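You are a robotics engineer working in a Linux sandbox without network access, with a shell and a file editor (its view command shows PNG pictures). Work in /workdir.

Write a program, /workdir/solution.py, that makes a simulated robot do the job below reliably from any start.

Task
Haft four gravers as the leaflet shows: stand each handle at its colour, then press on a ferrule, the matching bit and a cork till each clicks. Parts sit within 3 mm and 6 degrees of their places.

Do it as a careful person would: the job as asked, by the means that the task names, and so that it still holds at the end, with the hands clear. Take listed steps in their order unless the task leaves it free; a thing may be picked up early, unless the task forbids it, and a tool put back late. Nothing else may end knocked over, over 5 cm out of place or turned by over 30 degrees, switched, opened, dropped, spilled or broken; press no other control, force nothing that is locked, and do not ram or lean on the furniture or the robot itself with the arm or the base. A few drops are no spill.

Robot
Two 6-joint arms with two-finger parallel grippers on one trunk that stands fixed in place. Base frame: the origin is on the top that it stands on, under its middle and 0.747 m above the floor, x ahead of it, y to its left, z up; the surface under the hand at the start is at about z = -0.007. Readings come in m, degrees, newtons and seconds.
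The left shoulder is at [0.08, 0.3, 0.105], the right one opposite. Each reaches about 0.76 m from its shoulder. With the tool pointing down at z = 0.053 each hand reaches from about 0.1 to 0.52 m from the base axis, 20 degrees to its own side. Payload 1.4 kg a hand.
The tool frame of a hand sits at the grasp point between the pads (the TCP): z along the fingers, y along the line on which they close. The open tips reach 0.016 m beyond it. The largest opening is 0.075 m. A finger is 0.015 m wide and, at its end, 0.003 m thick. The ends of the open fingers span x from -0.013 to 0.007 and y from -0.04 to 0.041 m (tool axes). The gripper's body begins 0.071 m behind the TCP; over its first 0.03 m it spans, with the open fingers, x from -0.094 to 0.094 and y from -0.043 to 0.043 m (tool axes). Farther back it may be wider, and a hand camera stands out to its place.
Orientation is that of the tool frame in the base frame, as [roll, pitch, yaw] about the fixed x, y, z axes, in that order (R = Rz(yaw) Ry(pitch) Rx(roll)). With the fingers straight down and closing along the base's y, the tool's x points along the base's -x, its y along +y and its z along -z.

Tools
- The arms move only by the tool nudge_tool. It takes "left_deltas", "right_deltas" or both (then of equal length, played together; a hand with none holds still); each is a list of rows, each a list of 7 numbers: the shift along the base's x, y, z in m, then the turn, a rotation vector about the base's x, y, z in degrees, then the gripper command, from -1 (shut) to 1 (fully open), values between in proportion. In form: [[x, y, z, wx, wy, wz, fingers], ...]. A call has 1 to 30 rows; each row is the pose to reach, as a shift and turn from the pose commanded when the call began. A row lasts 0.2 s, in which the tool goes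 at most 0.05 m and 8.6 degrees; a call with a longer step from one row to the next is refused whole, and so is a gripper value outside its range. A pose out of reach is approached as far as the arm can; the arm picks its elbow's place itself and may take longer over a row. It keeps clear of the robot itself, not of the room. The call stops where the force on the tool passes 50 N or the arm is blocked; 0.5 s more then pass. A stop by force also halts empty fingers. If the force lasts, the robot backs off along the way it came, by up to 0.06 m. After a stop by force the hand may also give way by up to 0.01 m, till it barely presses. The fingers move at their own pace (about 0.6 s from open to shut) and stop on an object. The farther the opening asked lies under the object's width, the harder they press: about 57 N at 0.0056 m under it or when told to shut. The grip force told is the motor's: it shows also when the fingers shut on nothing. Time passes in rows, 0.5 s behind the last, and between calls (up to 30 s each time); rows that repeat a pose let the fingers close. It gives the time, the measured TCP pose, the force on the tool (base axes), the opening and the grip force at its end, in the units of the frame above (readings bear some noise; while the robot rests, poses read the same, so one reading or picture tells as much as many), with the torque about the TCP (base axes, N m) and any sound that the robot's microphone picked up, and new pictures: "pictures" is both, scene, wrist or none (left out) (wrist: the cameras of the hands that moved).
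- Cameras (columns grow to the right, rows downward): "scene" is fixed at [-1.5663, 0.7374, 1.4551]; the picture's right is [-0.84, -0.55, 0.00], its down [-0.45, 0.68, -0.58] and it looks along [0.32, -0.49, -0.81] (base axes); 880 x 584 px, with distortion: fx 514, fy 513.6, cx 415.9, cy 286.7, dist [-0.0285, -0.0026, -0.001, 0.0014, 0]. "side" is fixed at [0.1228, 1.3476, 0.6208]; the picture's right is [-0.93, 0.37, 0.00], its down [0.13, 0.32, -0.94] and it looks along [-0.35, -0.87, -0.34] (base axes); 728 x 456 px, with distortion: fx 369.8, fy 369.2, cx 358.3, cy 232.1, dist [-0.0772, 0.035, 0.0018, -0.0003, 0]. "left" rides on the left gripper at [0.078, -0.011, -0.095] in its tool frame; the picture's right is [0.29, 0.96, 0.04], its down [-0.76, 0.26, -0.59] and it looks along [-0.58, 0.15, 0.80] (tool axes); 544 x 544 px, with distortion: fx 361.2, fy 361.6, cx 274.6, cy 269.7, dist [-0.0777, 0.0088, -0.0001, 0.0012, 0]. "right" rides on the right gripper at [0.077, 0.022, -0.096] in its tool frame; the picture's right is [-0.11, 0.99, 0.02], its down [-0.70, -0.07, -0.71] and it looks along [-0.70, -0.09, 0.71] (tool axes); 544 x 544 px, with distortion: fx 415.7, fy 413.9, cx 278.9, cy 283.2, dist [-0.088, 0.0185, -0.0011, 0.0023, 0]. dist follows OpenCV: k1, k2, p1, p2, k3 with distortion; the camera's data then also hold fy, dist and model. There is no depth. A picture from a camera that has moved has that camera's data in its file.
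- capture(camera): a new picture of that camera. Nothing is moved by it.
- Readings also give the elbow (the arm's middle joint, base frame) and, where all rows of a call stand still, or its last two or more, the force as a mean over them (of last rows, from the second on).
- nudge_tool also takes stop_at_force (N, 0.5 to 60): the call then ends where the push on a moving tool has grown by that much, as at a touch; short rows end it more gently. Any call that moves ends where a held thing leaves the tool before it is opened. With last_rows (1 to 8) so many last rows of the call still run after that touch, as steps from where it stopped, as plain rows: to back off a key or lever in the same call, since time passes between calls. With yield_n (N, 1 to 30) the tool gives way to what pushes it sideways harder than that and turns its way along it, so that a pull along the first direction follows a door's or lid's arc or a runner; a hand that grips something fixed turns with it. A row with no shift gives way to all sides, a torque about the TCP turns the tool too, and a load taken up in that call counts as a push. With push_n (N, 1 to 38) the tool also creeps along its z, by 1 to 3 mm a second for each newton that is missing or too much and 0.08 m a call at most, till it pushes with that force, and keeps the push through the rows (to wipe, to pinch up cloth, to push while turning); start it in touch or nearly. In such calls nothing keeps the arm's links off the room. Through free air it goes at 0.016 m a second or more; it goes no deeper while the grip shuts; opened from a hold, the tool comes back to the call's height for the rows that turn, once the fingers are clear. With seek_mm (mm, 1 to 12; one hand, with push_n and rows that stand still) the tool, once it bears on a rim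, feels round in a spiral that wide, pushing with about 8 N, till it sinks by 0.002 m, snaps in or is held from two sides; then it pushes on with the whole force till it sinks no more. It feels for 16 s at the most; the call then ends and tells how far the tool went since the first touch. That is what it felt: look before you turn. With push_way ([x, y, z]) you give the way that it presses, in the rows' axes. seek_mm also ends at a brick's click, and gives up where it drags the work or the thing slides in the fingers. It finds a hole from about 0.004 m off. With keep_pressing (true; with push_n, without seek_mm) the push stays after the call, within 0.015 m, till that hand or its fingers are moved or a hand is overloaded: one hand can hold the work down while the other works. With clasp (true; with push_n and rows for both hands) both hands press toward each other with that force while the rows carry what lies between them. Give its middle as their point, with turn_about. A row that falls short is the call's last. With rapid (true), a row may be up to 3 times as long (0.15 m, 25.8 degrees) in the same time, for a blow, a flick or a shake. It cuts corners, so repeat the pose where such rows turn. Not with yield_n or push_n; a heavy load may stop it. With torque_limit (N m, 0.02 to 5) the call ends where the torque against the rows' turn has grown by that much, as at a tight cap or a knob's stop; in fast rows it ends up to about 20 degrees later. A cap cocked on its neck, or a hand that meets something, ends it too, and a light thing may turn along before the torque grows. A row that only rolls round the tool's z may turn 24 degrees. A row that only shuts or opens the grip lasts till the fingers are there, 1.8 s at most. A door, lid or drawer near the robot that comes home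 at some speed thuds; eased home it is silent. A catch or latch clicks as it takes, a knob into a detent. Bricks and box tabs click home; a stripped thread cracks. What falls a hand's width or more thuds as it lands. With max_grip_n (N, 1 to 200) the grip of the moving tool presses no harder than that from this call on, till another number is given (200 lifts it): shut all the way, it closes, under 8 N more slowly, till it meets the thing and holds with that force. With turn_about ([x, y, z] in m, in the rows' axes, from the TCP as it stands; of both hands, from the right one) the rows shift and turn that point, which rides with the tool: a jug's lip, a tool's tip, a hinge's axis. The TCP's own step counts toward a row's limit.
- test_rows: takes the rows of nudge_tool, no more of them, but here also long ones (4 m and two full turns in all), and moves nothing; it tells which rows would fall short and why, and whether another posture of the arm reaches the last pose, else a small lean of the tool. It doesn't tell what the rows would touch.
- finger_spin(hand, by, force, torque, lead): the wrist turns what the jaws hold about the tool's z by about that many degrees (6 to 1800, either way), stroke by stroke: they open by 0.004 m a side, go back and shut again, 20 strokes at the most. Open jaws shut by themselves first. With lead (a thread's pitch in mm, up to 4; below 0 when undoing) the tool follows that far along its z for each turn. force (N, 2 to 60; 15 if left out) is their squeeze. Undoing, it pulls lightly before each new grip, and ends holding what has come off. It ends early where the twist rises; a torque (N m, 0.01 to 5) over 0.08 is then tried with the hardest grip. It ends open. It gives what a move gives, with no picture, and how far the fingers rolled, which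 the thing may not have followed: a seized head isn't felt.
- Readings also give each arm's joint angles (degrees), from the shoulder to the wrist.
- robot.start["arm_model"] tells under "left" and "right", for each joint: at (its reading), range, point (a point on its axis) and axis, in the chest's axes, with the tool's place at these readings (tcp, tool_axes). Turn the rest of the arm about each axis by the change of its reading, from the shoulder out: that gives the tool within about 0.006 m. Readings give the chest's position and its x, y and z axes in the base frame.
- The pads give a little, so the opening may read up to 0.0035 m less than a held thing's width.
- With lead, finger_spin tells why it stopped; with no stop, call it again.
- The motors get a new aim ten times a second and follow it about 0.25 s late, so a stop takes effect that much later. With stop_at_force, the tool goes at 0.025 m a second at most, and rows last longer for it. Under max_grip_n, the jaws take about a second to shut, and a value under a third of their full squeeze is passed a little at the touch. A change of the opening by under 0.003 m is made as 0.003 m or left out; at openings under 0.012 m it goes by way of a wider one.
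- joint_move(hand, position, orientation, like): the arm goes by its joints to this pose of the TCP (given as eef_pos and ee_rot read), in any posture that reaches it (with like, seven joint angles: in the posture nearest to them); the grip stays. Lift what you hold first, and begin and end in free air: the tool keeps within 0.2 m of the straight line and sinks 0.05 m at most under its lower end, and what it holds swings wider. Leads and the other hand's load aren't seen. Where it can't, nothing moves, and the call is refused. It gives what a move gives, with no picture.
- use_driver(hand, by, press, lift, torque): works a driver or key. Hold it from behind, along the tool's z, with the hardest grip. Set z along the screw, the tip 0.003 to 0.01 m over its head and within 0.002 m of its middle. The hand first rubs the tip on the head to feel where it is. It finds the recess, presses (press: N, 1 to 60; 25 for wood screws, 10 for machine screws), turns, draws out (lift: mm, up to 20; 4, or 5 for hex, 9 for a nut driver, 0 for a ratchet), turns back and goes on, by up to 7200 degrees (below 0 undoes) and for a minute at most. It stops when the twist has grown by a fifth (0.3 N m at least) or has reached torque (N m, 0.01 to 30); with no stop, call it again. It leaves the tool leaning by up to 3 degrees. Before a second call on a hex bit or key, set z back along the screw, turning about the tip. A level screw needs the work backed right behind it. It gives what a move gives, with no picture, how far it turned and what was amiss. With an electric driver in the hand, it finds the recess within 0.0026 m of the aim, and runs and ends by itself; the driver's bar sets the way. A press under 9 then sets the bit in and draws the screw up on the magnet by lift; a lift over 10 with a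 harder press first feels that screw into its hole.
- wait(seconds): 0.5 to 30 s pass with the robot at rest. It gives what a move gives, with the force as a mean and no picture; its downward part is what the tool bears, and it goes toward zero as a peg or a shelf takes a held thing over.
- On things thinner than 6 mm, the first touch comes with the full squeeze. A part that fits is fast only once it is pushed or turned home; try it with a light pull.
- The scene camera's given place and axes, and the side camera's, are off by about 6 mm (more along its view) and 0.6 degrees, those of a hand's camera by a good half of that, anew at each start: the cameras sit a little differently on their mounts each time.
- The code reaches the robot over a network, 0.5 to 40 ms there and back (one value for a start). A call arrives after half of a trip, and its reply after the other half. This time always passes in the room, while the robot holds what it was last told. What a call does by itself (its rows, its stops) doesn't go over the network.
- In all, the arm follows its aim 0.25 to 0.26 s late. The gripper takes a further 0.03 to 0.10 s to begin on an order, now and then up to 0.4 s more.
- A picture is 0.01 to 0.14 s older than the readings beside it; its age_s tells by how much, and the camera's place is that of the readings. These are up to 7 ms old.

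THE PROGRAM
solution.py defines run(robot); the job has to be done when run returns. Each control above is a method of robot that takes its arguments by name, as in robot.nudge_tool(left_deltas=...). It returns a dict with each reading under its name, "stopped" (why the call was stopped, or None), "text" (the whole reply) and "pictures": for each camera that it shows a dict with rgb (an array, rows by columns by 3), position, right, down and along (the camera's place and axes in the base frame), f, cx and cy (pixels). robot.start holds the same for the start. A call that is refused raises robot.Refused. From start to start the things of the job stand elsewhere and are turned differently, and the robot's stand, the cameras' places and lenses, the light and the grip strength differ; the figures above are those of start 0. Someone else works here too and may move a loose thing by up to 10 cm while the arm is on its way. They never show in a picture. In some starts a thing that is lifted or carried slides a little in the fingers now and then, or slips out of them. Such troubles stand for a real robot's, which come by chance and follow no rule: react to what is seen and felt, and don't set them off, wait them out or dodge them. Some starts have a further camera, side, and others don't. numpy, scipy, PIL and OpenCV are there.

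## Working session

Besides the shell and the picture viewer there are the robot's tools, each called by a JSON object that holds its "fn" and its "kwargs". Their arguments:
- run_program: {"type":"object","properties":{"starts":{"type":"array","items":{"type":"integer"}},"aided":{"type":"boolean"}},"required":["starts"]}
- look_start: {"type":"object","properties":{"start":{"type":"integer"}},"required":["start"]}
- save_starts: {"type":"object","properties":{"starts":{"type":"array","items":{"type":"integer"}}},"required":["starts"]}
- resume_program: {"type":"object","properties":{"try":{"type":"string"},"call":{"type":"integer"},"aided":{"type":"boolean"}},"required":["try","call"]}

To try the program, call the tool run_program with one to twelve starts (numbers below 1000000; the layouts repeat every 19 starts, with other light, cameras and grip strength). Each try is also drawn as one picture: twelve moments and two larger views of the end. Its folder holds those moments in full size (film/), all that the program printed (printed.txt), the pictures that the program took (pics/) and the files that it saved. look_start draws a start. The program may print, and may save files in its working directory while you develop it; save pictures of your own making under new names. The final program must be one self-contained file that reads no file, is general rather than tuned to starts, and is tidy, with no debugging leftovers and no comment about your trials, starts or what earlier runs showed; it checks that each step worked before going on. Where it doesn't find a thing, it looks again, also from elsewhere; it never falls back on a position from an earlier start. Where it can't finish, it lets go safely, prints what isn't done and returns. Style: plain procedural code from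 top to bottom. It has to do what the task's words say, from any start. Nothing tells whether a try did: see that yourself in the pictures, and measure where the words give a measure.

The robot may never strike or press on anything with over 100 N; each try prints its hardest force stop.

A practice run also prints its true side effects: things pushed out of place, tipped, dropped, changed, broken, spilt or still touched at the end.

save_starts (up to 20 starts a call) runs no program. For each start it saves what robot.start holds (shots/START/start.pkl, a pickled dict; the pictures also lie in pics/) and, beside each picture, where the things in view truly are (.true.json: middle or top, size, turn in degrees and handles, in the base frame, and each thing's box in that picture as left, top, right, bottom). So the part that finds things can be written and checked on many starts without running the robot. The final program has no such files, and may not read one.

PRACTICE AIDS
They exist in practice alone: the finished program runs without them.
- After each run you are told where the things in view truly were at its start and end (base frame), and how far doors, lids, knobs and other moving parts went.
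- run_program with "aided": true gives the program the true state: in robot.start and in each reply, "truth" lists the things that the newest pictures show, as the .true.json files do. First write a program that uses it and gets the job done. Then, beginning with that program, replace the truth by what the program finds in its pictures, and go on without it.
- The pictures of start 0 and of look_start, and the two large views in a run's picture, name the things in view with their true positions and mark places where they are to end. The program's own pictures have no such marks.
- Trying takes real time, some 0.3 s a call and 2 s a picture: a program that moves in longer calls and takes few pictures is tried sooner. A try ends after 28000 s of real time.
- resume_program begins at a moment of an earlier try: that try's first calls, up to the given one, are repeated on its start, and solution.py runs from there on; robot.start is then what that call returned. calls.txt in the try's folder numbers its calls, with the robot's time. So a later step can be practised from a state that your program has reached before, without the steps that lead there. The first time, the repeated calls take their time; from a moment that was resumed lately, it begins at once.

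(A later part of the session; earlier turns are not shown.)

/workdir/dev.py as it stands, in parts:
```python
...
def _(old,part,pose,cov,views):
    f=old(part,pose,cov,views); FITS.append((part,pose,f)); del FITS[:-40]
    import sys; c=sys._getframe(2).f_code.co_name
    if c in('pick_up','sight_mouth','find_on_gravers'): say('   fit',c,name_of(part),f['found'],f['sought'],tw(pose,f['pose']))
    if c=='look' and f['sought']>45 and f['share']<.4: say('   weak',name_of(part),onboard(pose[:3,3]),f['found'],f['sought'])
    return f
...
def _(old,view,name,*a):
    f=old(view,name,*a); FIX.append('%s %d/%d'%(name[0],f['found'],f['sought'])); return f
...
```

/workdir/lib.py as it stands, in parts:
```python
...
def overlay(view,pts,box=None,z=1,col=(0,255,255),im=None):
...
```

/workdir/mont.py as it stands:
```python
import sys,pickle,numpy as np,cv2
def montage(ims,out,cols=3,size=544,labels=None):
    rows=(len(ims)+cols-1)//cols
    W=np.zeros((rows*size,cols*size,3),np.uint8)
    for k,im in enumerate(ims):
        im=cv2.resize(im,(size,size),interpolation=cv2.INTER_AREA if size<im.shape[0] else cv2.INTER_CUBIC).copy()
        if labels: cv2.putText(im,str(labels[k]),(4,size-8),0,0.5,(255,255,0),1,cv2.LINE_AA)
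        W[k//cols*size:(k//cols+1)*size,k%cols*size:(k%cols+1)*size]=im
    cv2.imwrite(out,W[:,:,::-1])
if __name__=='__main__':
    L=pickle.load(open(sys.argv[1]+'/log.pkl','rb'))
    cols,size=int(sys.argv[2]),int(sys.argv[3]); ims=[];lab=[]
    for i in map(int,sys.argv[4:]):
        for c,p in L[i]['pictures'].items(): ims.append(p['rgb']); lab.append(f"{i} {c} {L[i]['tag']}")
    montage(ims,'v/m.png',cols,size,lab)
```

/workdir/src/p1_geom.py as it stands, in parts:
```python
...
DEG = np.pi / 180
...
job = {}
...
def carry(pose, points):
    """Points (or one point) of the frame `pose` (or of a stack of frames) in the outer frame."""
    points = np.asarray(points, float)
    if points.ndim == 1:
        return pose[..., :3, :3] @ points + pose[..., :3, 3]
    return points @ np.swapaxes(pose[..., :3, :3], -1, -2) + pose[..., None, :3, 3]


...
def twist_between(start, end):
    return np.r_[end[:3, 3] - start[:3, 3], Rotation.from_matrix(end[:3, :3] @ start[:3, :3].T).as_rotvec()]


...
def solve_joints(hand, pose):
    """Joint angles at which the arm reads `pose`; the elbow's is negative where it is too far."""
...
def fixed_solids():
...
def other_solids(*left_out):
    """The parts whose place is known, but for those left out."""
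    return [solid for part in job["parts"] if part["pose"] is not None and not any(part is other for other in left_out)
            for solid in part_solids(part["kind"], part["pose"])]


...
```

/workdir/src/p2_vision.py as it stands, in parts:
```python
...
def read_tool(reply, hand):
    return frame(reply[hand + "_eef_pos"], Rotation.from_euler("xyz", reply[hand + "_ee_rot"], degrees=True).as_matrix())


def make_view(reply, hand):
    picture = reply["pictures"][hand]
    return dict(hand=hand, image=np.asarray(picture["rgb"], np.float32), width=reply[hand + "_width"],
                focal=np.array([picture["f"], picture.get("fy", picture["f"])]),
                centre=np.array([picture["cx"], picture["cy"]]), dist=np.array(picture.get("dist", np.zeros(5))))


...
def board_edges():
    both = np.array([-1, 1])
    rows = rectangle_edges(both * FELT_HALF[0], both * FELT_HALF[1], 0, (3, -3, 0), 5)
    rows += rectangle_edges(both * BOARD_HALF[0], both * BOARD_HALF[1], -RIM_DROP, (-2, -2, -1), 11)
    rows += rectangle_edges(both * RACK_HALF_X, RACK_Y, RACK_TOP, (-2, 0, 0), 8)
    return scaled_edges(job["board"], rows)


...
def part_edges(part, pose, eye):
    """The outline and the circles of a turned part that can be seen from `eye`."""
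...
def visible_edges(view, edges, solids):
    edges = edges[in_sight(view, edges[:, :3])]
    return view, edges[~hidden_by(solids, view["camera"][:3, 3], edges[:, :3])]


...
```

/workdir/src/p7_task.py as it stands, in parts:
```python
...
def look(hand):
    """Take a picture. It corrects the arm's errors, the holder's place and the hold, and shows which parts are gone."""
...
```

```bash
cd /workdir && cp -r src bak/src_c && wc runs/009_start0/say.txt && grep -v "  look\|   hold\|   fit\|heard: snap" runs/009_start0/say.txt | cut -c1-330
```

```text
  346  5030 25666 runs/009_start0/say.txt
30 calibrated True [343.4  -5.3   8. ] 482.1 111111111111 ['red', 'blue', 'green', 'yellow'] [0.1 0.  0. ] [176 -66  -6]
30   found red handle [ 26 193  34] [340. 189.  42.] [-0.  0.  1.] 
30   found green handle [ 80 193  34] [393. 198.  42.] [-0.  0.  1.] 
30   found yellow handle [-27 193  34] [288. 182.  42.] [-0.  0.  1.] 
30   found ferrule [-77 -27   6] [271. -43.  14.] [-0. -0.  1.] 
30   found ferrule [-77 -80   6] [279. -96.  14.] [-0. -0.  1.] 
30   found ferrule [-77  27   6] [263.   9.  14.] [-0. -0.  1.] 
30   found ferrule [-84 132   6] [240. 112.  14.] [-0.  0.  1.] 
30   found red bit [ -27 -193   49] [ 346. -200.   57.] [0. 0. 1.] 
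30   found blue bit [ -80 -215   46] [ 297. -230.   54.] [0. 0. 1.] 
30   found green bit [  67 -213   46] [ 441. -206.   54.] [-0. -0.  1.] 
30   found yellow bit [  27 -193   49] [ 399. -192.   57.] [0. 0. 1.] 
30   found cork [82 26 11] [420.  33.  19.] [-0.  0.  1.] 2.4
30   found cork [ 40 147   8] [361. 146.  16.] [-0.2  1.   0. ] 0.4
30   found cork [131 -85  -4] [485. -69.   4.] [ 0.2 -1.  -0. ] 2.0
30   found cork [ 128 -139   -3] [ 491. -124.    5.] [1.  0.3 0. ] 0.0
30  find 12 views 21s missing ['blue handle']
30 SEARCH ['blue handle'] True
32   found blue handle [-150  248   23] [157. 217.  31.] [-0.  0.  1.] 
32  find 13 views 2s missing []
32 PICK red handle [ 26 193  34] left cost 0.8 phi 24 z(-15,24) y-0.0 [29.5 12.5] t 87.4 plan 14s
41  picked 0.0281 [-2.3  0.3 -1.7 -0.2 -0.9 -0. ]
41  goal None cost 5.0 phi 23 z(-45,23) y-0.0
45 LOSE red handle [ 72 -49  34]
46 SEARCH ['red handle'] True
51   found red handle [ 72 -48  34] [422. -42.  42.] [-0.  0.  1.] 
51  find 2 views 0s missing []
51 PICK green handle [ 80 193  34] left cost 0.8 phi 12 z(-15,13) y0.0 [29.5 12. ] t 146.6 plan 3s
61  picked 0.0281 [-2.3  0.3 -0.3  0.1 -0.9 -0.1]
61  goal 2 cost 0.3 phi 11 z(-45,11) y0.0
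77  HOME tilt [-0.1  0.3] trim:(0.4 -0.3 3.9|-0) low:(0.3 0.1 -2.0|1) 1:(0.4 -0.0 -8.0|-1) 1:(0.6 -0.1 -15.4|0) 2:(0.3 0.2 -17.3|3) 3:(0.3 0.2 -17.5|4) 0:(0.6 -0.1 -16.9|2)
80 PICK yellow handle [-27 193  34] left cost 0.8 phi 24 z(-30,24) y0.0 [29.5 12.5] t 191.8 plan 2s
89  picked 0.0284 [-1.4  0.2 -0.4  0.  -0.3 -0.2]
89  goal 3 cost 0.6 phi 24 z(-60,24) y0.0
105  HOME tilt [-0.1 -0.1] trim:(0.5 -0.5 2.3|0) low:(-0.0 0.1 -1.8|-0) 1:(0.2 -0.2 -7.3|0) 1:(0.0 0.1 -13.7|0) 2:(0.1 0.0 -17.3|5) 3:(0.0 0.1 -17.6|6) 0:(0.3 -0.4 -16.9|2)
108 PICK red handle [ 72 -48  34] left cost 0.9 phi 24 z(-75,25) y-0.0 [29.5 12.5] t 235.2 plan 1s
118  picked 0.0281 [-1.9 -0.2 -2.1 -0.9 -0.   0.4]
118  goal None cost 4.9 phi 24 z(-32,24) y-0.0
123 LOSE red handle [-23 200  34]
124 SEARCH ['red handle'] True
128   found red handle [-24 200  34] [289. 189.  42.] [-0.  0.  1.] 
128  find 2 views 0s missing []
128 PICK red handle [-24 200  34] left cost 0.8 phi 12 z(-1,12) y-0.0 [29.5 12. ] t 276.3 plan 1s
135  picked 0.0277 [-0.7  0.5 -0.1 -0.  -0.4 -0.3]
135  goal 0 cost 0.3 phi 12 z(-45,12) y0.0
148  HOME tilt [ 0.1 -0.1] trim:(0.6 -0.6 3.8|-0) low:(-0.1 -0.2 -2.3|-0) 1:(-0.2 -0.2 -9.8|-0) 1:(-0.1 -0.3 -16.5|0) 2:(-0.1 -0.3 -17.3|4) 3:(-0.2 -0.2 -17.5|5) 0:(-0.0 -0.4 -17.1|0)
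151 PICK blue handle [-150  248   23] left cost 0.9 phi 12 z(-0,12) y-0.0 [29.5 12. ] t 313.4 plan 1s
160  picked 0.0284 [-0.8  0.4 -0.2  0.5 -0.4  0.1]
160  goal 1 cost 0.3 phi 12 z(-73,12) y0.0
175  HOME tilt [-0.3 -0.2] trim:(1.0 -0.6 6.0|-0) low:(0.2 0.3 -2.0|0) 1:(0.4 0.2 -9.0|0) 1:(0.5 0.1 -16.1|0) 2:(0.3 0.1 -17.0|3) 3:(0.3 0.1 -17.1|4) 0:(0.6 -0.0 -16.7|1)
178 PICK ferrule [-84 132   6] left cost 2.6 phi 12 z(-29,13) y-0.0 [18.6  8.5] t 353.0 plan 3s
185  picked 0.0176 [-0.1 -0.2  0.2 -0.1  0.  -0.1]
185  goal 0 cost 1.5 phi 12 z(-31,12) y-0.0
209  HOME tilt [-0.1 -0.2] trim:(0.4 -0.6 4.8|-0) low:(-0.0 -0.3 -1.5|1) 1:(-1.3 0.6 -6.1|1) 1:(0.1 -0.3 -10.3|4) 2:(0.2 -0.5 -10.6|6) 3:(0.3 -0.4 -10.5|6) 6:(0.3 -0.5 -11.0|8) 10:(0.5 -0.6 -11.5|13) 14:(0.3 -0.5 -12.3|15) 18:(0.0 -0.3 -13.0|20) 22:(0.1 -0.2 -14.1|22) 10:(0.6 -0.7 -13.2|12) 3:(1.0 -0.8 -12.2|7) 0:(1.2 -1.0 -11.6
212 PICK ferrule [-77  27   6] left cost 2.8 phi 12 z(-57,12) y0.0 [18.6  7. ] t 404.8 plan 2s
220  picked 0.0176 [-1.3 -0.  -0.6  0.2 -0.1  0.2]
220  goal 1 cost 1.3 phi 12 z(-44,12) y0.0
231  JAM tilt [-0.   0.1] trim:(0.4 -0.1 4.8|-1) low:(0.3 0.1 -0.4|2) 1:(2.0 -1.4 -0.4|4) 1:(2.4 -1.8 -0.8|5) 0:(2.5 -1.9 -0.4|2)
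240  JAM tilt [-0.  -0.1] trim:(0.5 0.0 4.3|-1) low:(0.5 -0.1 -0.7|2) 1:(0.6 -0.2 -0.8|6) 1:(0.8 -0.4 -1.2|6) 0:(0.9 -0.4 -0.8|0)
247  JAM tilt [ 0.2 -0.1] trim:(0.0 -0.0 3.8|0) low:(-0.2 0.2 -0.5|2) 1:(-0.0 0.2 -0.5|5) 1:(-0.1 0.3 -0.9|6) 0:(0.0 0.2 -0.5|0)
257  JAM tilt [ 0.3 -0.2] trim:(-0.0 0.1 2.1|-1) low:(-0.1 0.0 -0.5|2) 1:(0.7 -0.8 -1.0|6) 1:(1.0 -1.1 -0.7|6) 0:(1.1 -1.1 -0.3|-2)
258  goal 1 cost 1.3 phi 12 z(-73,12) y0.0
268  JAM tilt [-0.  -0.3] trim:(-0.1 -0.2 4.7|-1) low:(-0.1 -0.2 -0.2|3) 1:(0.2 -0.4 -0.7|6) 1:(0.4 -0.6 -0.9|6) 0:(0.6 -0.6 -0.2|1)
285  HOME tilt [ 0.1 -0.1] trim:(0.1 -0.6 4.2|0) low:(-0.1 -0.3 -3.3|-0) 1:(-0.5 0.3 -10.2|1) 1:(-0.3 0.0 -10.4|3) 2:(-0.2 -0.1 -10.5|5) 3:(-0.1 -0.2 -10.7|5) 6:(0.0 -0.3 -11.2|9) 10:(-0.0 -0.4 -11.8|11) 14:(-0.3 -0.2 -12.8|16) 18:(-0.5 0.1 -13.8|20) 22:(-0.7 0.0 -15.0|22) 10:(-0.2 -0.5 -13.5|15) 3:(0.3 -0.9 -12.4|7) 0:(0.3 -0.8
288 PICK ferrule [-77 -27   6] left cost 3.2 phi 12 z(-56,13) y-0.0 [18.6  7. ] t 507.6 plan 1s
296  picked 0.0176 [-0.8 -0.  -0.3 -0.2 -0.1 -0.1]
296  goal 2 cost 1.7 phi 12 z(-46,12) y-0.0
318  HOME tilt [ 0.3 -0.1] trim:(0.3 -0.3 4.6|-2) low:(0.6 -0.5 -1.6|0) 1:(0.1 0.1 -7.6|-1) 1:(1.0 -0.8 -10.5|4) 2:(1.2 -1.0 -10.4|4) 3:(1.0 -0.8 -10.9|4) 6:(0.9 -0.9 -11.5|6) 10:(0.6 -0.7 -12.3|11) 14:(0.5 -0.5 -12.9|14) 18:(0.2 -0.6 -13.6|15) 22:(0.2 -0.6 -14.4|21) 26:(-0.8 0.6 -17.2|25) 12:(0.4 -0.8 -14.1|14) 3:(0.7 -1.0 -12.
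321 PICK ferrule [-77 -80   6] left cost 3.6 phi 24 z(-58,24) y-0.0 [18.6  6.5] t 556.5 plan 1s
328  picked 0.0176 [-0.3  0.1 -0.9  0.   0.7 -0.1]
328  goal 3 cost 2.0 phi 25 z(-90,25) y0.0
347  HOME tilt [-0.1  0.2] trim:(-0.2 -0.0 3.6|-0) low:(-0.3 0.2 -2.6|-0) 1:(0.1 -0.3 -9.6|0) 1:(0.6 -0.6 -10.0|4) 2:(0.2 -0.4 -10.9|3) 3:(0.2 -0.2 -10.9|4) 6:(-0.1 0.1 -11.9|3) 10:(0.1 0.5 -12.6|9) 14:(-0.2 0.8 -13.7|15) 18:(-0.7 1.7 -14.6|17) 22:(-1.9 3.4 -17.3|20) 26:(-3.0 4.4 -19.3|24) 12:(-0.7 1.5 -14.9|13) 3:(-0.3 0.6 -12.
350 PICK red bit [ -27 -193   49] left cost 2.6 phi 36 z(-61,36) y0.0 [11.4 12. ] t 603.3 plan 5s
352    weak red bit [ -27 -193   49] 42 171
352 LOSE red bit [ -27 -193   49]
352    weak blue bit [ -80 -215   46] 18 164
352 LOSE blue bit [ -80 -215   46]
352    weak green bit [  67 -213   46] 14 173
352 LOSE green bit [  67 -213   46]
352    weak yellow bit [  27 -193   49] 16 171
352 LOSE yellow bit [  27 -193   49]
352    weak cork [82 26 11] 18 64
352    weak cork [131 -85  -4] 22 78
352    weak cork [ 128 -139   -3] 6 62
352 LOSE cork [ 128 -139   -3]
352  PICK FAILED 0.0234 
352 SEARCH ['red bit', 'blue bit', 'green bit', 'yellow bit', 'cork'] False
353    !! ['left hand out of reach, approached as far as the arm can: row 19 (row 19: joint 4 at its end (1 is at the shou']
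357   found red bit [ -27 -193   49] [ 346. -200.   57.] [ 0. -0.  1.] 
357   found blue bit [ -80 -215   46] [ 297. -230.   54.] [-0. -0.  1.] 
357   found green bit [  67 -213   46] [ 442. -206.   54.] [ 0. -0.  1.] 
357   found yellow bit [  27 -193   49] [ 399. -192.   57.] [-0. -0.  1.] 
357   found cork [ 129 -139   -4] [ 492. -124.    4.] [1.  0.2 0. ] 0.0
357  find 2 views 2s missing []
357 PICK yellow bit [  27 -193   49] right cost 3.5 phi -36 z(90,36) y-0.0 [ 8.8 19. ] t 628.3 plan 2s
365  picked 0.0076 [ 0.8 -0.1 -0.4 -0.1 -0.  -0. ]
365  goal 3 cost 3.1 phi -36 z(105,36) y-0.0
380  HOME tilt [-0.   0.4] trim:(0.2 0.2 4.8|-1) low:(-0.4 -0.3 -4.5|-0) 1:(-0.5 -0.4 -7.6|2) 1:(0.0 -0.3 -11.1|1) 2:(0.0 0.0 -13.6|3) 3:(-0.2 0.9 -15.7|7) 6:(-0.3 -0.2 -20.1|7) 4:(-0.4 0.3 -19.8|6) 1:(-0.2 1.3 -18.5|3) 0:(-0.4 1.4 -18.2|1)
383 PICK green bit [  67 -213   46] right cost 1.0 phi 12 z(32,12) y0.0 [11.4 18.5] t 674.6 plan 2s
391  picked 0.0104 [-0.6 -0.1 -0.3 -0.1 -0.4  0.1]
391  goal 2 cost 0.7 phi 12 z(59,12) y-0.0
407  JAM tilt [0.4 0.2] trim:(-0.9 -1.6 -0.0|0) low:(-0.9 -1.6 -0.8|0) 1:(-1.2 -1.7 -0.8|4) 1:(-0.9 -1.5 -0.6|4) 0:(-0.8 -1.4 -0.4|1)
421  HOME tilt [-0.1  0. ] trim:(-0.1 -0.2 3.7|-0) low:(-0.2 -0.4 -3.8|0) 1:(-0.2 -0.7 -7.6|2) 1:(-0.3 -0.5 -12.0|2) 2:(-0.2 -0.6 -13.9|4) 3:(-0.2 -0.5 -14.7|6) 6:(-0.2 -0.6 -19.0|5) 4:(-0.2 -0.5 -18.8|6) 1:(-0.2 -0.4 -18.5|2) 0:(-0.1 -0.3 -18.2|0)
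424 PICK blue bit [ -80 -215   46] right cost 1.7 phi 24 z(16,24) y-0.0 [ 9. 22.] t 734.6 plan 1s
424   route r [4, 15] 
433  picked 0.0079 [ 0.4 -0.1 -0.6 -0.2 -0.4 -0.2]
433  goal 1 cost 1.4 phi 24 z(14,24) y-0.0
448  HOME tilt [-0.1  0.5] trim:(0.1 0.3 2.7|-1) low:(-0.4 -0.0 -4.6|-1) 1:(-0.2 -0.3 -11.3|1) 1:(0.0 -0.2 -13.7|4) 2:(0.0 -0.0 -14.0|5) 3:(-0.1 -0.3 -15.0|4) 6:(-0.3 -0.3 -18.8|6) 4:(-0.1 -0.2 -18.7|5) 1:(0.2 0.0 -18.1|3) 0:(0.3 0.1 -18.0|2)
451 PICK red bit [ -27 -193   49] right cost 1.8 phi 24 z(16,24) y-0.0 [ 9. 22.] t 779.0 plan 1s
460  picked 0.0079 [-0.2 -0.1 -0.7 -0.2 -0.5 -0.1]
460  goal 0 cost 1.6 phi 23 z(45,23) y-0.0
478  HOME tilt [-0.1 -0.2] trim:(-0.2 0.4 4.7|-0) low:(-0.3 0.1 -3.6|1) 1:(-0.2 0.0 -7.4|2) 1:(-0.4 -0.2 -11.6|2) 2:(-0.1 -0.1 -13.1|4) 3:(-0.1 -0.0 -13.9|6) 6:(-0.5 -0.4 -15.0|6) 10:(-1.1 -1.1 -19.9|9) 6:(-0.7 -0.8 -19.2|5) 1:(-0.4 -0.4 -18.3|3) 0:(-0.5 -0.1 -18.3|1)
481 PICK cork [82 26 11] right cost 1.7 phi 24 z(99,23) y0.0 [16.3 14. ] t 825.9 plan 2s
488  picked 0.0151 [-0.9 -0.1 -1.7  0.2  0.2 -0.2]
488  goal 3 cost 1.1 phi 24 z(60,24) y0.0
503  HOME tilt [ 0.2 -0.1] trim:(-0.5 -0.6 3.7|-1) low:(0.6 0.4 -3.9|1) 1:(-0.1 -0.4 -9.5|1) 1:(-0.6 -0.8 -16.3|0) 2:(0.1 -0.2 -17.4|3) 3:(1.7 0.7 -17.7|4) 6:(1.4 0.4 -18.6|5) 10:(3.1 1.9 -19.7|8) 6:(3.4 2.5 -19.1|6) 1:(4.2 3.4 -18.5|2) 0:(4.4 3.9 -18.2|1)
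506 PICK cork [ 40 147   8] left cost 3.7 phi -48 z(-78,41) y-0.0 [16.3 14. ] t 868.1 plan 2s
518  picked 0.0148 [ 1.6 -0.1 -2.3  0.  -0.3 -0.5]
518  goal 0 cost 2.9 phi -48 z(-105,48) y-0.0
539  HOME tilt [-0.   0.7] trim:(-0.7 -0.2 0.3|0) low:(-0.1 -0.6 -4.4|0) 1:(0.5 -0.8 -13.8|0) 1:(1.3 -2.1 -15.5|2) 2:(0.4 -4.0 -15.9|4) 3:(0.4 -4.2 -16.8|5) 2:(-0.4 -4.4 -16.9|5) 1:(-0.7 -4.8 -16.5|4) 0:(-0.8 -4.6 -15.9|1)
542 PICK cork [131 -85  -4] right cost 6.2 phi -60 z(104,30) y0.0 [16.3 12.5] t 924.9 plan 1s
551  picked 0.0155 [-0.4  0.   0.1  0.1  0.8  0.1]
551  goal 1 cost 4.0 phi -59 z(-15,59) y0.0
567  HOME tilt [-0.  -0.2] trim:(-0.3 -1.1 7.0|-0) low:(0.1 -0.1 -2.8|1) 1:(-0.6 -0.7 -9.6|0) 1:(-0.7 -0.9 -16.0|0) 2:(-0.6 -0.5 -16.6|4) 3:(-0.9 -0.1 -17.0|4) 6:(-1.0 0.9 -19.2|6) 4:(-0.4 1.4 -19.2|5) 1:(0.4 1.9 -17.8|3) 0:(0.5 1.7 -17.2|0)
570 PICK cork [ 129 -139   -4] right cost 10.9 phi 108 z(13,20) y0.0 [16.3 12. ] t 974.7 plan 5s
579  picked 0.0155 [  -1.8   -0.1   -1.6  -61.9   -0.2 -168.7]
579  goal 2 cost 7.3 phi -68 z(-15,68) y0.0
600  HOME tilt [ 0.4 -0.2] trim:(-0.1 -0.5 4.5|1) low:(0.4 0.5 -3.9|1) 1:(0.2 0.7 -12.9|-1) 1:(0.5 1.3 -16.3|3) 2:(0.7 1.5 -16.9|3) 3:(0.9 2.0 -17.4|4) 6:(0.7 1.6 -19.5|7) 4:(1.0 1.7 -19.1|4) 1:(1.5 1.4 -17.6|2) 0:(1.4 1.1 -16.9|-0)
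605 END 1047.7 [4, 4, 4, 4] cpu 118
```

View /workdir/runs/009_start0/film.png

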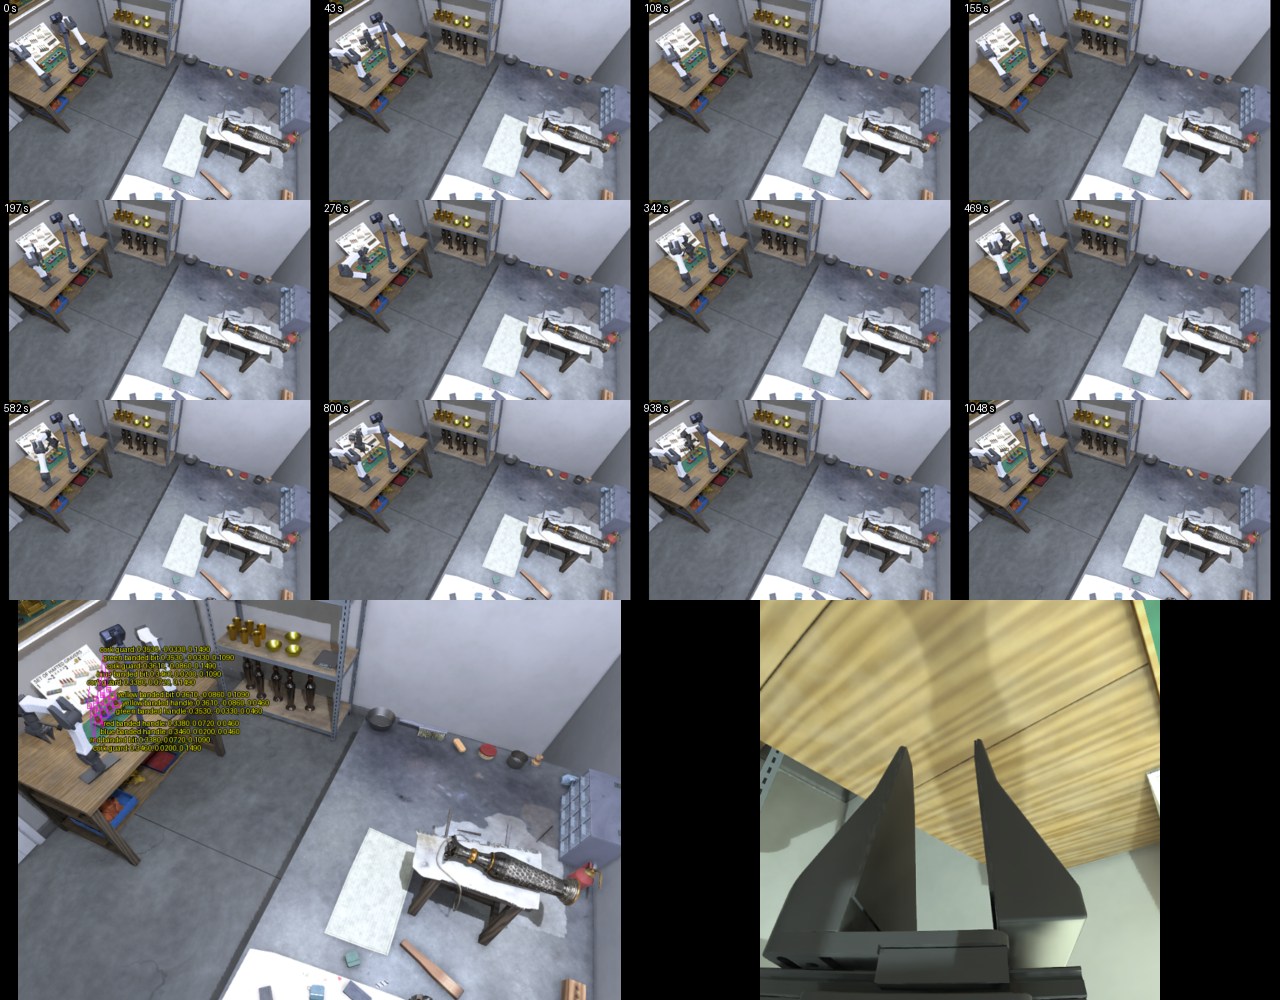

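```bash
cd /workdir && awk '$1>=212 && $1<=275 || $1>=349 && $1<=357' runs/009_start0/say.txt | grep -v "JAM\|LOSE\|weak\|found" | cut -c1-200; cat > m3.py <<'E'
import sys,glob,cv2
from mont import montage
run=glob.glob('runs/'+sys.argv[1])[0]
cols,size=int(sys.argv[2]),int(sys.argv[3]); ims=[];lab=[]; crop=None
for a in sys.argv[4:]:
    if ',' in a: crop=list(map(int,a.split(','))); continue
    lo,hi=(map(int,a.split('-')) if '-' in a else (int(a),int(a)))
    for i in range(lo,hi+1):
        for f in sorted(glob.glob(f'{run}/pics/{i:03d}_[lr]*.png')):
            im=cv2.imread(f)[:,:,::-1]
            if crop: im=im[crop[1]:crop[1]+crop[2],crop[0]:crop[0]+crop[2]]
            ims.append(im); lab.append(f.split('/')[-1][:-4])
montage(ims,'v/m.png',cols,size,lab)
E
ls runs/009_start0/pics | grep png | wc -l; ls runs/009_start0/pics | grep png | tail -3; python m3.py 009_start0 4 400 170,150,220 213-276 0,0,544 352
```

```text
212   look l b 125/151 h 119/120 res [ 0.  0. -0.] H [-0.   0.1 -0. ] 
212 PICK ferrule [-77  27   6] left cost 2.8 phi 12 z(-57,12) y0.0 [18.6  7. ] t 404.8 plan 2s
214   look l b 125/145 h 95/96 res [-0.2 -0.1  0.2] H [ 0.1  0.  -0. ] 
214    fit pick_up ferrule 91 96 [ 0.   0.1 -0.  -0.5 -0.1 -0.1]
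220    hold ['64/67', '64/67'] [-0.5 -0.  -0.4  0.1 -0.1 -0. ] 
220   look l b 130/147 h 86/87 res [-0.2 -0.1 -0.2] H [ 0.1  0.  -0. ] 
220  picked 0.0176 [-1.3 -0.  -0.6  0.2 -0.1  0.2]
220  goal 1 cost 1.3 phi 12 z(-44,12) y0.0
222    hold ['47/67', '41/65'] [-0.   0.  -0.  -0.  -0.3  0. ] 
222   look l b 110/152 h 122/122 res [-0. -0.  0.] H [-0.2  0.   0. ] 
222    fit sight_mouth blue handle 176 211 [-0.   0.5 -0.  -0.3 -0.4 -0. ]
224    hold ['41/66', '43/67'] [ 0.1 -0.2  0.2  0.   0.  -0. ] 
224   look l b 102/134 h 121/123 res [-0.1  0.  -0.1] H [-0.  0.  0.] 
224    fit sight_mouth blue handle 143 174 [ 0.   0.5 -0.  -0.1 -0.4 -0. ]
234    hold ['40/68', '39/68'] [ 0.  -0.1  0.1  0.1  0.2 -0. ] 
234   look l b 101/131 h 122/123 res [-0.1  0.  -0.1] H [ 0.  -0.1  0. ] 
234    fit sight_mouth blue handle 141 175 [ 0.1  0.4 -0.  -0.2 -0.4 -0. ]
242    hold ['47/73', '45/73'] [ 0.  -0.1  0.   0.1  0.1 -0. ] 
242   look l b 99/132 h 122/123 res [0.  0.1 0.1] H [-0.  0. -0.] 
242    fit sight_mouth blue handle 143 173 [ 0.2  0.4 -0.  -0.2 -0.4 -0. ]
249    hold ['46/70', '50/73'] [-0.1  0.  -0.   0.1 -0.2 -0. ] 
249   look l b 98/130 h 121/122 res [-0.2 -0.  -0.1] H [ 0. -0. -0.] 
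249    fit sight_mouth blue handle 138 160 [ 0.4  0.2 -0.  -0.3 -0.3 -0. ]
258  goal 1 cost 1.3 phi 12 z(-73,12) y0.0
260    hold ['66/66', '67/67'] [-0.1  0.2 -0.2 -0.1 -0.1  0. ] 
260   look l b 180/218 h 124/128 res [-0.   0.1 -0.3] H [-0.  -0.1 -0. ] 
260    fit sight_mouth blue handle 182 210 [ 0.5  0.2 -0.  -0.5 -0.2 -0. ]
262    hold ['63/67', '62/66'] [ 0.   0.1 -0.  -0.1 -0.   0. ] 
262   look l b 173/209 h 122/129 res [0.1 0.1 0.1] H [-0. -0.  0.] 
262    fit sight_mouth blue handle 153 184 [ 0.5  0.2 -0.  -0.4 -0.2 -0. ]
270    hold ['62/67', '62/66'] [ 0.   0.  -0.  -0.1  0.   0. ] 
270   look l b 172/209 h 121/128 res [0. 0. 0.] H [ 0.1  0.  -0. ] 
270    fit sight_mouth blue handle 144 173 [ 0.6  0.1 -0.  -0.5 -0.1 -0. ]
350   look l b 149/216 h 53/57 res [ 0.1  0.  -0. ] H [ 0. -0.  0.] 
350 PICK red bit [ -27 -193   49] left cost 2.6 phi 36 z(-61,36) y0.0 [11.4 12. ] t 603.3 plan 5s
352   look l b 1/281 b 24/281 h 8/125 res [ 0. -0.  0.] H [0. 0. 0.] HOLDER LOST
352  PICK FAILED 0.0234 
352 SEARCH ['red bit', 'blue bit', 'green bit', 'yellow bit', 'cork'] False
353    !! ['left hand out of reach, approached as far as the arm can: row 19 (row 19: joint 4 at its end (1 is at the shou']
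355   look l b 168/191 res [-0.1  0.   0. ] H [0. 0. 0.] HOLDER LOST
357   look l b 231/261 res [ 0.2  0.4 -0.1] H [0. 0. 0.] HOLDER LOST
357  find 2 views 2s missing []
357 PICK yellow bit [  27 -193   49] right cost 3.5 phi -36 z(90,36) y-0.0 [ 8.8 19. ] t 628.3 plan 2s
115
632_right.png
634_right.png
653_right.png
```

View /workdir/v/m.png

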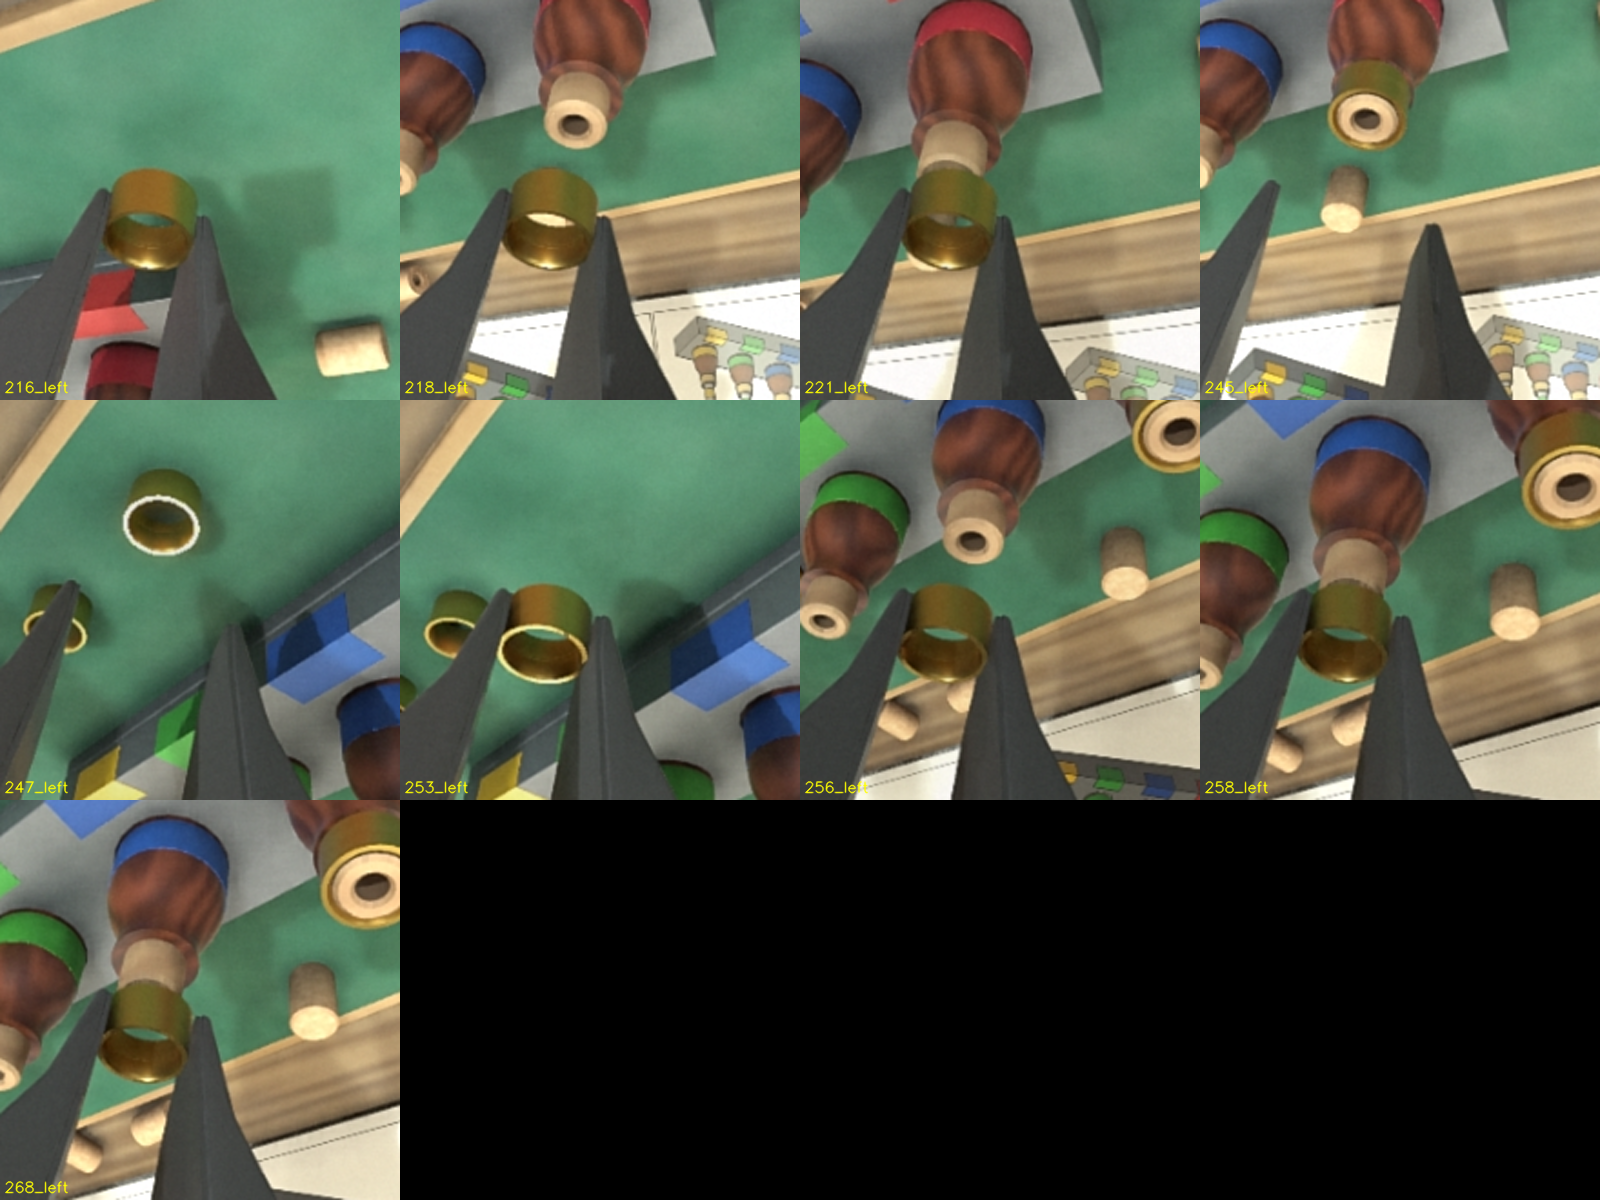

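```bash
cd /workdir && cat > rp.py <<'E'
import lib
from lib import *
R={}
def load(run):
    d=glob.glob('/workdir/runs/'+run)[0]; L,S=pickle.load(open(d+'/log.pkl','rb'))
    F=sorted((f for f in glob.glob(d+'/pics/*.png') if '/000_' not in f),key=lambda f:int(f.split('/')[-1].split('_')[0]))
    I=[i for i,r in enumerate(L) if i and r['pictures']]; assert len(I)==len(F),(len(I),len(F))
    R.update(L=L,S=S,F=dict(zip(I,F))); return L,S
def img(i): return np.ascontiguousarray(cv2.imread(R['F'][i])[:,:,::-1])
def restore(i,tag):
    k=max(k for k in R['S'] if k[1]==tag and k[0]<=i); job.clear(); job.update(pickle.loads(R['S'][k])); return k
def raw(i):
    r=R['L'][i]; h=list(r['pictures'])[0]; r=dict(r,pictures={h:dict(r['pictures'][h],rgb=img(i))})
    v=make_view(r,h); v['image']*=job[h]['gain']; q=solve_joints(h,read_tool(r,h)); b=r['before'][h]
    return dict(v,joints=q,way=np.clip(b['way']+(q-b['joints'])/(.15*DEG),-1,1),i=i)
def before_look(i):
    restore(i-1,'look'); v=raw(i); job[v['hand']].update(joints=v['joints'],way=v['way'],width=v['width'],view=v); return v
def relook(i):
    v=before_look(i); lib.photograph=lambda h:v; return look(v['hand'])
def find_views(i):
    k=restore(i,'find'); V=pickle.loads(R['S'][k[0],'views'])
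    return [dict(v,image=raw(v['i'])['image']) for v in V]
def onboard(p): return (carry(np.linalg.inv(job['board']),p)*1000).round().astype(int)
def tw(a,b): t=twist_between(a,b); return np.r_[t[:3]*1000,t[3:]/DEG]
def ov(v,pts,box=None,z=1): return overlay(dict(v,image=np.clip(v['image'],0,255)),pts,box,z)
def pedges(p,v,pose=None): return visible_edges(v,part_edges(p,p['pose'] if pose is None else pose,v['camera'][:3,3]),fixed_solids()[1:]+other_solids(p))[1][:,:3]
E
cat > m3.py <<'E'
from rp import *
load(sys.argv[1]); cols,size=int(sys.argv[2]),int(sys.argv[3]); ims=[];lab=[]; crop=None
for a in sys.argv[4:]:
    if ',' in a: crop=list(map(int,a.split(','))); continue
    lo,hi=(map(int,a.split('-')) if '-' in a else (int(a),int(a)))
    for i in range(lo,hi+1):
        if i in R['F']:
            im=img(i)
            if crop: im=im[crop[1]:crop[1]+crop[2],crop[0]:crop[0]+crop[2]]
            ims.append(im); lab.append(i)
montage(ims,'v/m.png',cols,size,lab)
E
cat > t15.py <<'E'
from rp import *
L,S=load('009_start0')
for i in (350,351,352,353):
    r=L[i]; print(i,r['left_joint angles'],solve_joints('left',read_tool(r,'left'))/DEG,L[i+1]['before']['left']['aim']/DEG,r['left_ft_force'])
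print([l for l in L[353]['text'].split('\n') if 'reach' in l])
v=relook(352); ims=[ov(v,board_edges()[:,:3])]
for i in (220,224,249,262,270):
    v=relook(i); p=job['left']['held']; ims.append(ov(v,pedges(p,v),'auto'))
montage(ims,'v/m.png',3,544)
E
python t15.py
```

```text
350 [49.9, 40.3, 0.0, 50.3, 69.0, 75.0, -36.9] [ 49.9   40.38  50.18  69.11  74.93 -36.98] [ 49.98  41.11  49.4   69.95  75.   -36.9 ] [-1.2, 1.3, -1.7]
351 [60.3, 50.7, 0.0, 34.6, 58.2, 90.2, 1.2] [ 60.32  50.64 -57.3  150.15  90.25   1.14] [60.6  51.2  34.41 58.55 90.94  0.92] [-0.7, 1.9, -1.0]
352 [60.3, 50.7, 0.0, 34.6, 58.2, 90.2, 1.2] [ 60.32  50.64 -57.3  150.15  90.25   1.14] [60.6  51.2  34.41 58.55 90.94  0.92] [-0.2, 2.2, -0.4]
353 [67.7, 22.6, 0.0, 41.9, 87.7, 104.0, -29.1] [ 67.7   22.5   42.12  87.54 104.08 -29.02] [ 67.75  22.33  41.98  87.61 104.14 -29.02] [-0.7, 1.7, -1.9]
['left hand out of reach, approached as far as the arm can: row 19 (row 19: joint 4 at its end (1 is at the shoulder); short by 0.008 m and 2.0 degrees)']
```

View /workdir/v/m.png

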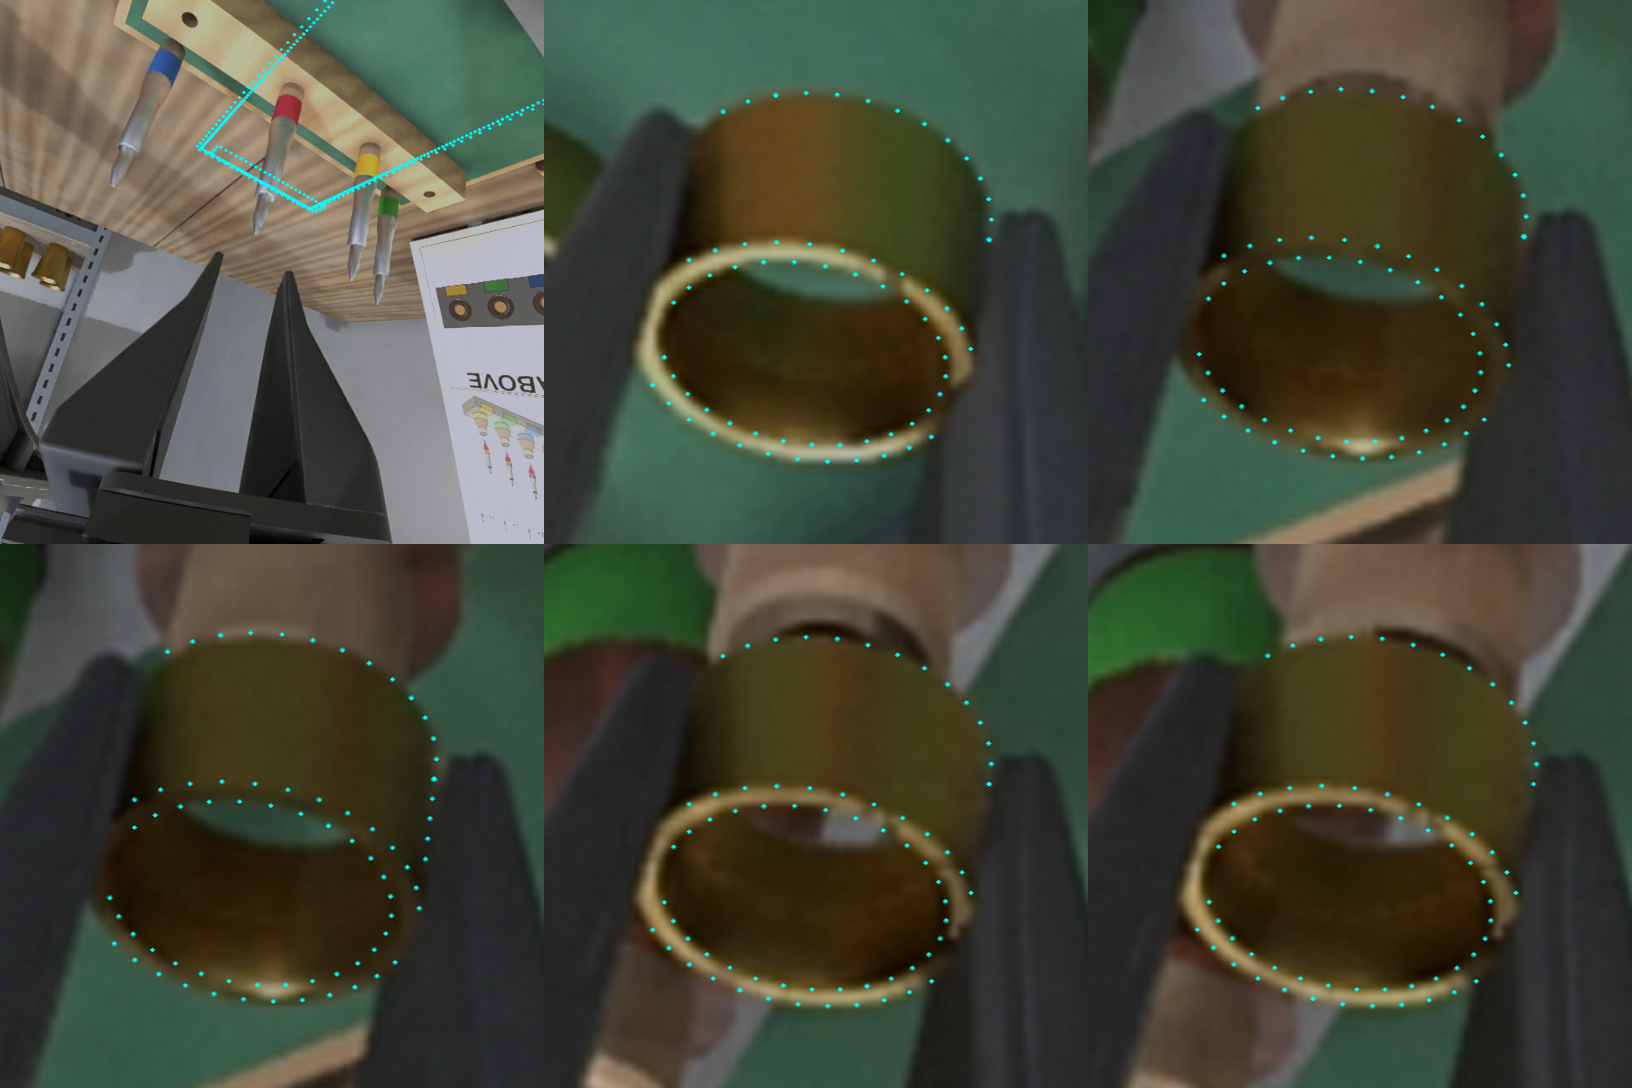

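```bash
cd /workdir && cat > t15.py <<'E'
from rp import *
L,S=load(sys.argv[1])
for a in sys.argv[2:]:
  lo,hi=map(int,a.split('-')); print()
  for i in range(lo,hi+1):
    r=L[i]; h=list(r['args'])[0].split('_')[0]; b=r['before'][h]; n=L[i+1]['before'][h]
    print(i,len(r['args'][h+'_deltas']),'P' if r['pictures'] else ' ','w%.0f'%(r[h+'_width']*1000),np.array(r[h+'_eef_pos'])*1000,'dq',(n['joints']-b['joints'])/DEG,'daim',(n['aim']-b['aim'])/DEG,'lead',(n['aim']-n['joints']-n['bias'])/DEG)
  print('lag',n['lag']/DEG,'bias',n['bias']/DEG)
E
python t15.py 009_start0 33-39 111-116
```

```text
33 19   w42 [338.5 190.5 102.3] dq [-14.2   -6.33  15.39 -16.89  27.26 -89.83] daim [-14.56  -6.11  16.14 -16.92  28.11 -90.55] lead [-0.19  0.77  0.19 -0.59  0.26 -0.44]
34 1 P w42 [338.5 190.5 102.3] dq [-0.01  0.09 -0.1   0.11 -0.02 -0.  ] daim [0. 0. 0. 0. 0. 0.] lead [-0.18  0.68  0.29 -0.7   0.27 -0.44]
35 8   w42 [340.  187.6  51.9] dq [  0.57   2.44   9.71 -12.82   0.32   0.02] daim [  0.86   2.23  10.08 -12.67   0.35   0.44] lead [ 0.12  0.48  0.62 -0.55  0.33 -0.02]
36 5   w42 [338.7 188.2  42.6] dq [-0.24  0.37  1.91 -2.34 -0.46 -0.13] daim [-0.75  0.76  1.74 -2.47 -1.22  0.02] lead [-0.37  0.83  0.46 -0.67 -0.44  0.13]
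37 3   w42 [339.1 191.4  39.2] dq [-0.37  0.66  0.05 -0.06  0.39 -0.03] daim [-0.15  0.32 -0.46 -0.12  1.15 -0.13] lead [-0.16  0.5  -0.05 -0.73  0.34  0.03]
38 4   w42 [337.5 186.7  39.4] dq [ 0.71 -0.   -0.05  0.01 -0.33  0.37] daim [ 0.89 -1.49  0.05  0.73 -1.12  0.54] lead [ 0.04 -0.98  0.05 -0.01 -0.46  0.22]
39 4   w28 [337.5 186.8  39.4] dq [-0.02 -0.01  0.01 -0.   -0.01 -0.02] daim [0. 0. 0. 0. 0. 0.] lead [ 0.06 -0.97  0.04 -0.01 -0.46  0.24]
lag [0.2  0.58 0.46 0.58 0.48 0.35] bias [-0.05 -0.02 -0.14  0.05 -0.12 -0.05]

111 8   w42 [422.7 -41.4  50.5] dq [ -0.28  -0.48  13.16 -12.6   -0.14  -0.36] daim [ -0.17  -0.78  13.01 -13.37  -0.24  -0.08] lead [-0.14  0.72  0.21 -0.19 -0.54 -0.22]
112 2   w42 [419.7 -42.4  53.4] dq [ 0.27 -0.09 -0.56  0.97 -0.13 -0.  ] daim [ 0.5  -0.72 -1.14  1.2  -0.12  0.22] lead [ 0.1   0.09 -0.39  0.09 -0.52  0.  ]
113 5   w42 [421.1 -43.5  44.4] dq [ 0.01  0.33  1.54 -2.15  0.07  0.07] daim [-0.1   0.99  2.99 -3.23  0.52 -0.  ] lead [-0.01  0.75  1.   -0.93 -0.07 -0.07]
114 3   w42 [420.7 -42.6  38.8] dq [-0.05  0.04  1.19 -1.09 -0.02  0.01] daim [ 0.01 -0.75  0.41 -0.39  0.07  0.07] lead [ 0.05 -0.04  0.26 -0.26  0.02 -0.01]
115 3   w42 [419.6 -43.7  40.4] dq [ 0.18 -0.05 -0.28  0.34 -0.01 -0.02] daim [ 0.23  0.04 -1.42  1.36 -0.02  0.01] lead [ 0.1   0.05 -0.83  0.73  0.01  0.02]
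116 4   w28 [419.8 -43.5  40.5] dq [-0.03 -0.01 -0.   -0.    0.03  0.07] daim [0. 0. 0. 0. 0. 0.] lead [ 0.13  0.06 -0.83  0.73 -0.02 -0.05]
lag [0.16 0.76 0.57 0.53 0.42 0.27] bias [-0.04 -0.01 -0.41  0.24 -0.12 -0.07]
```

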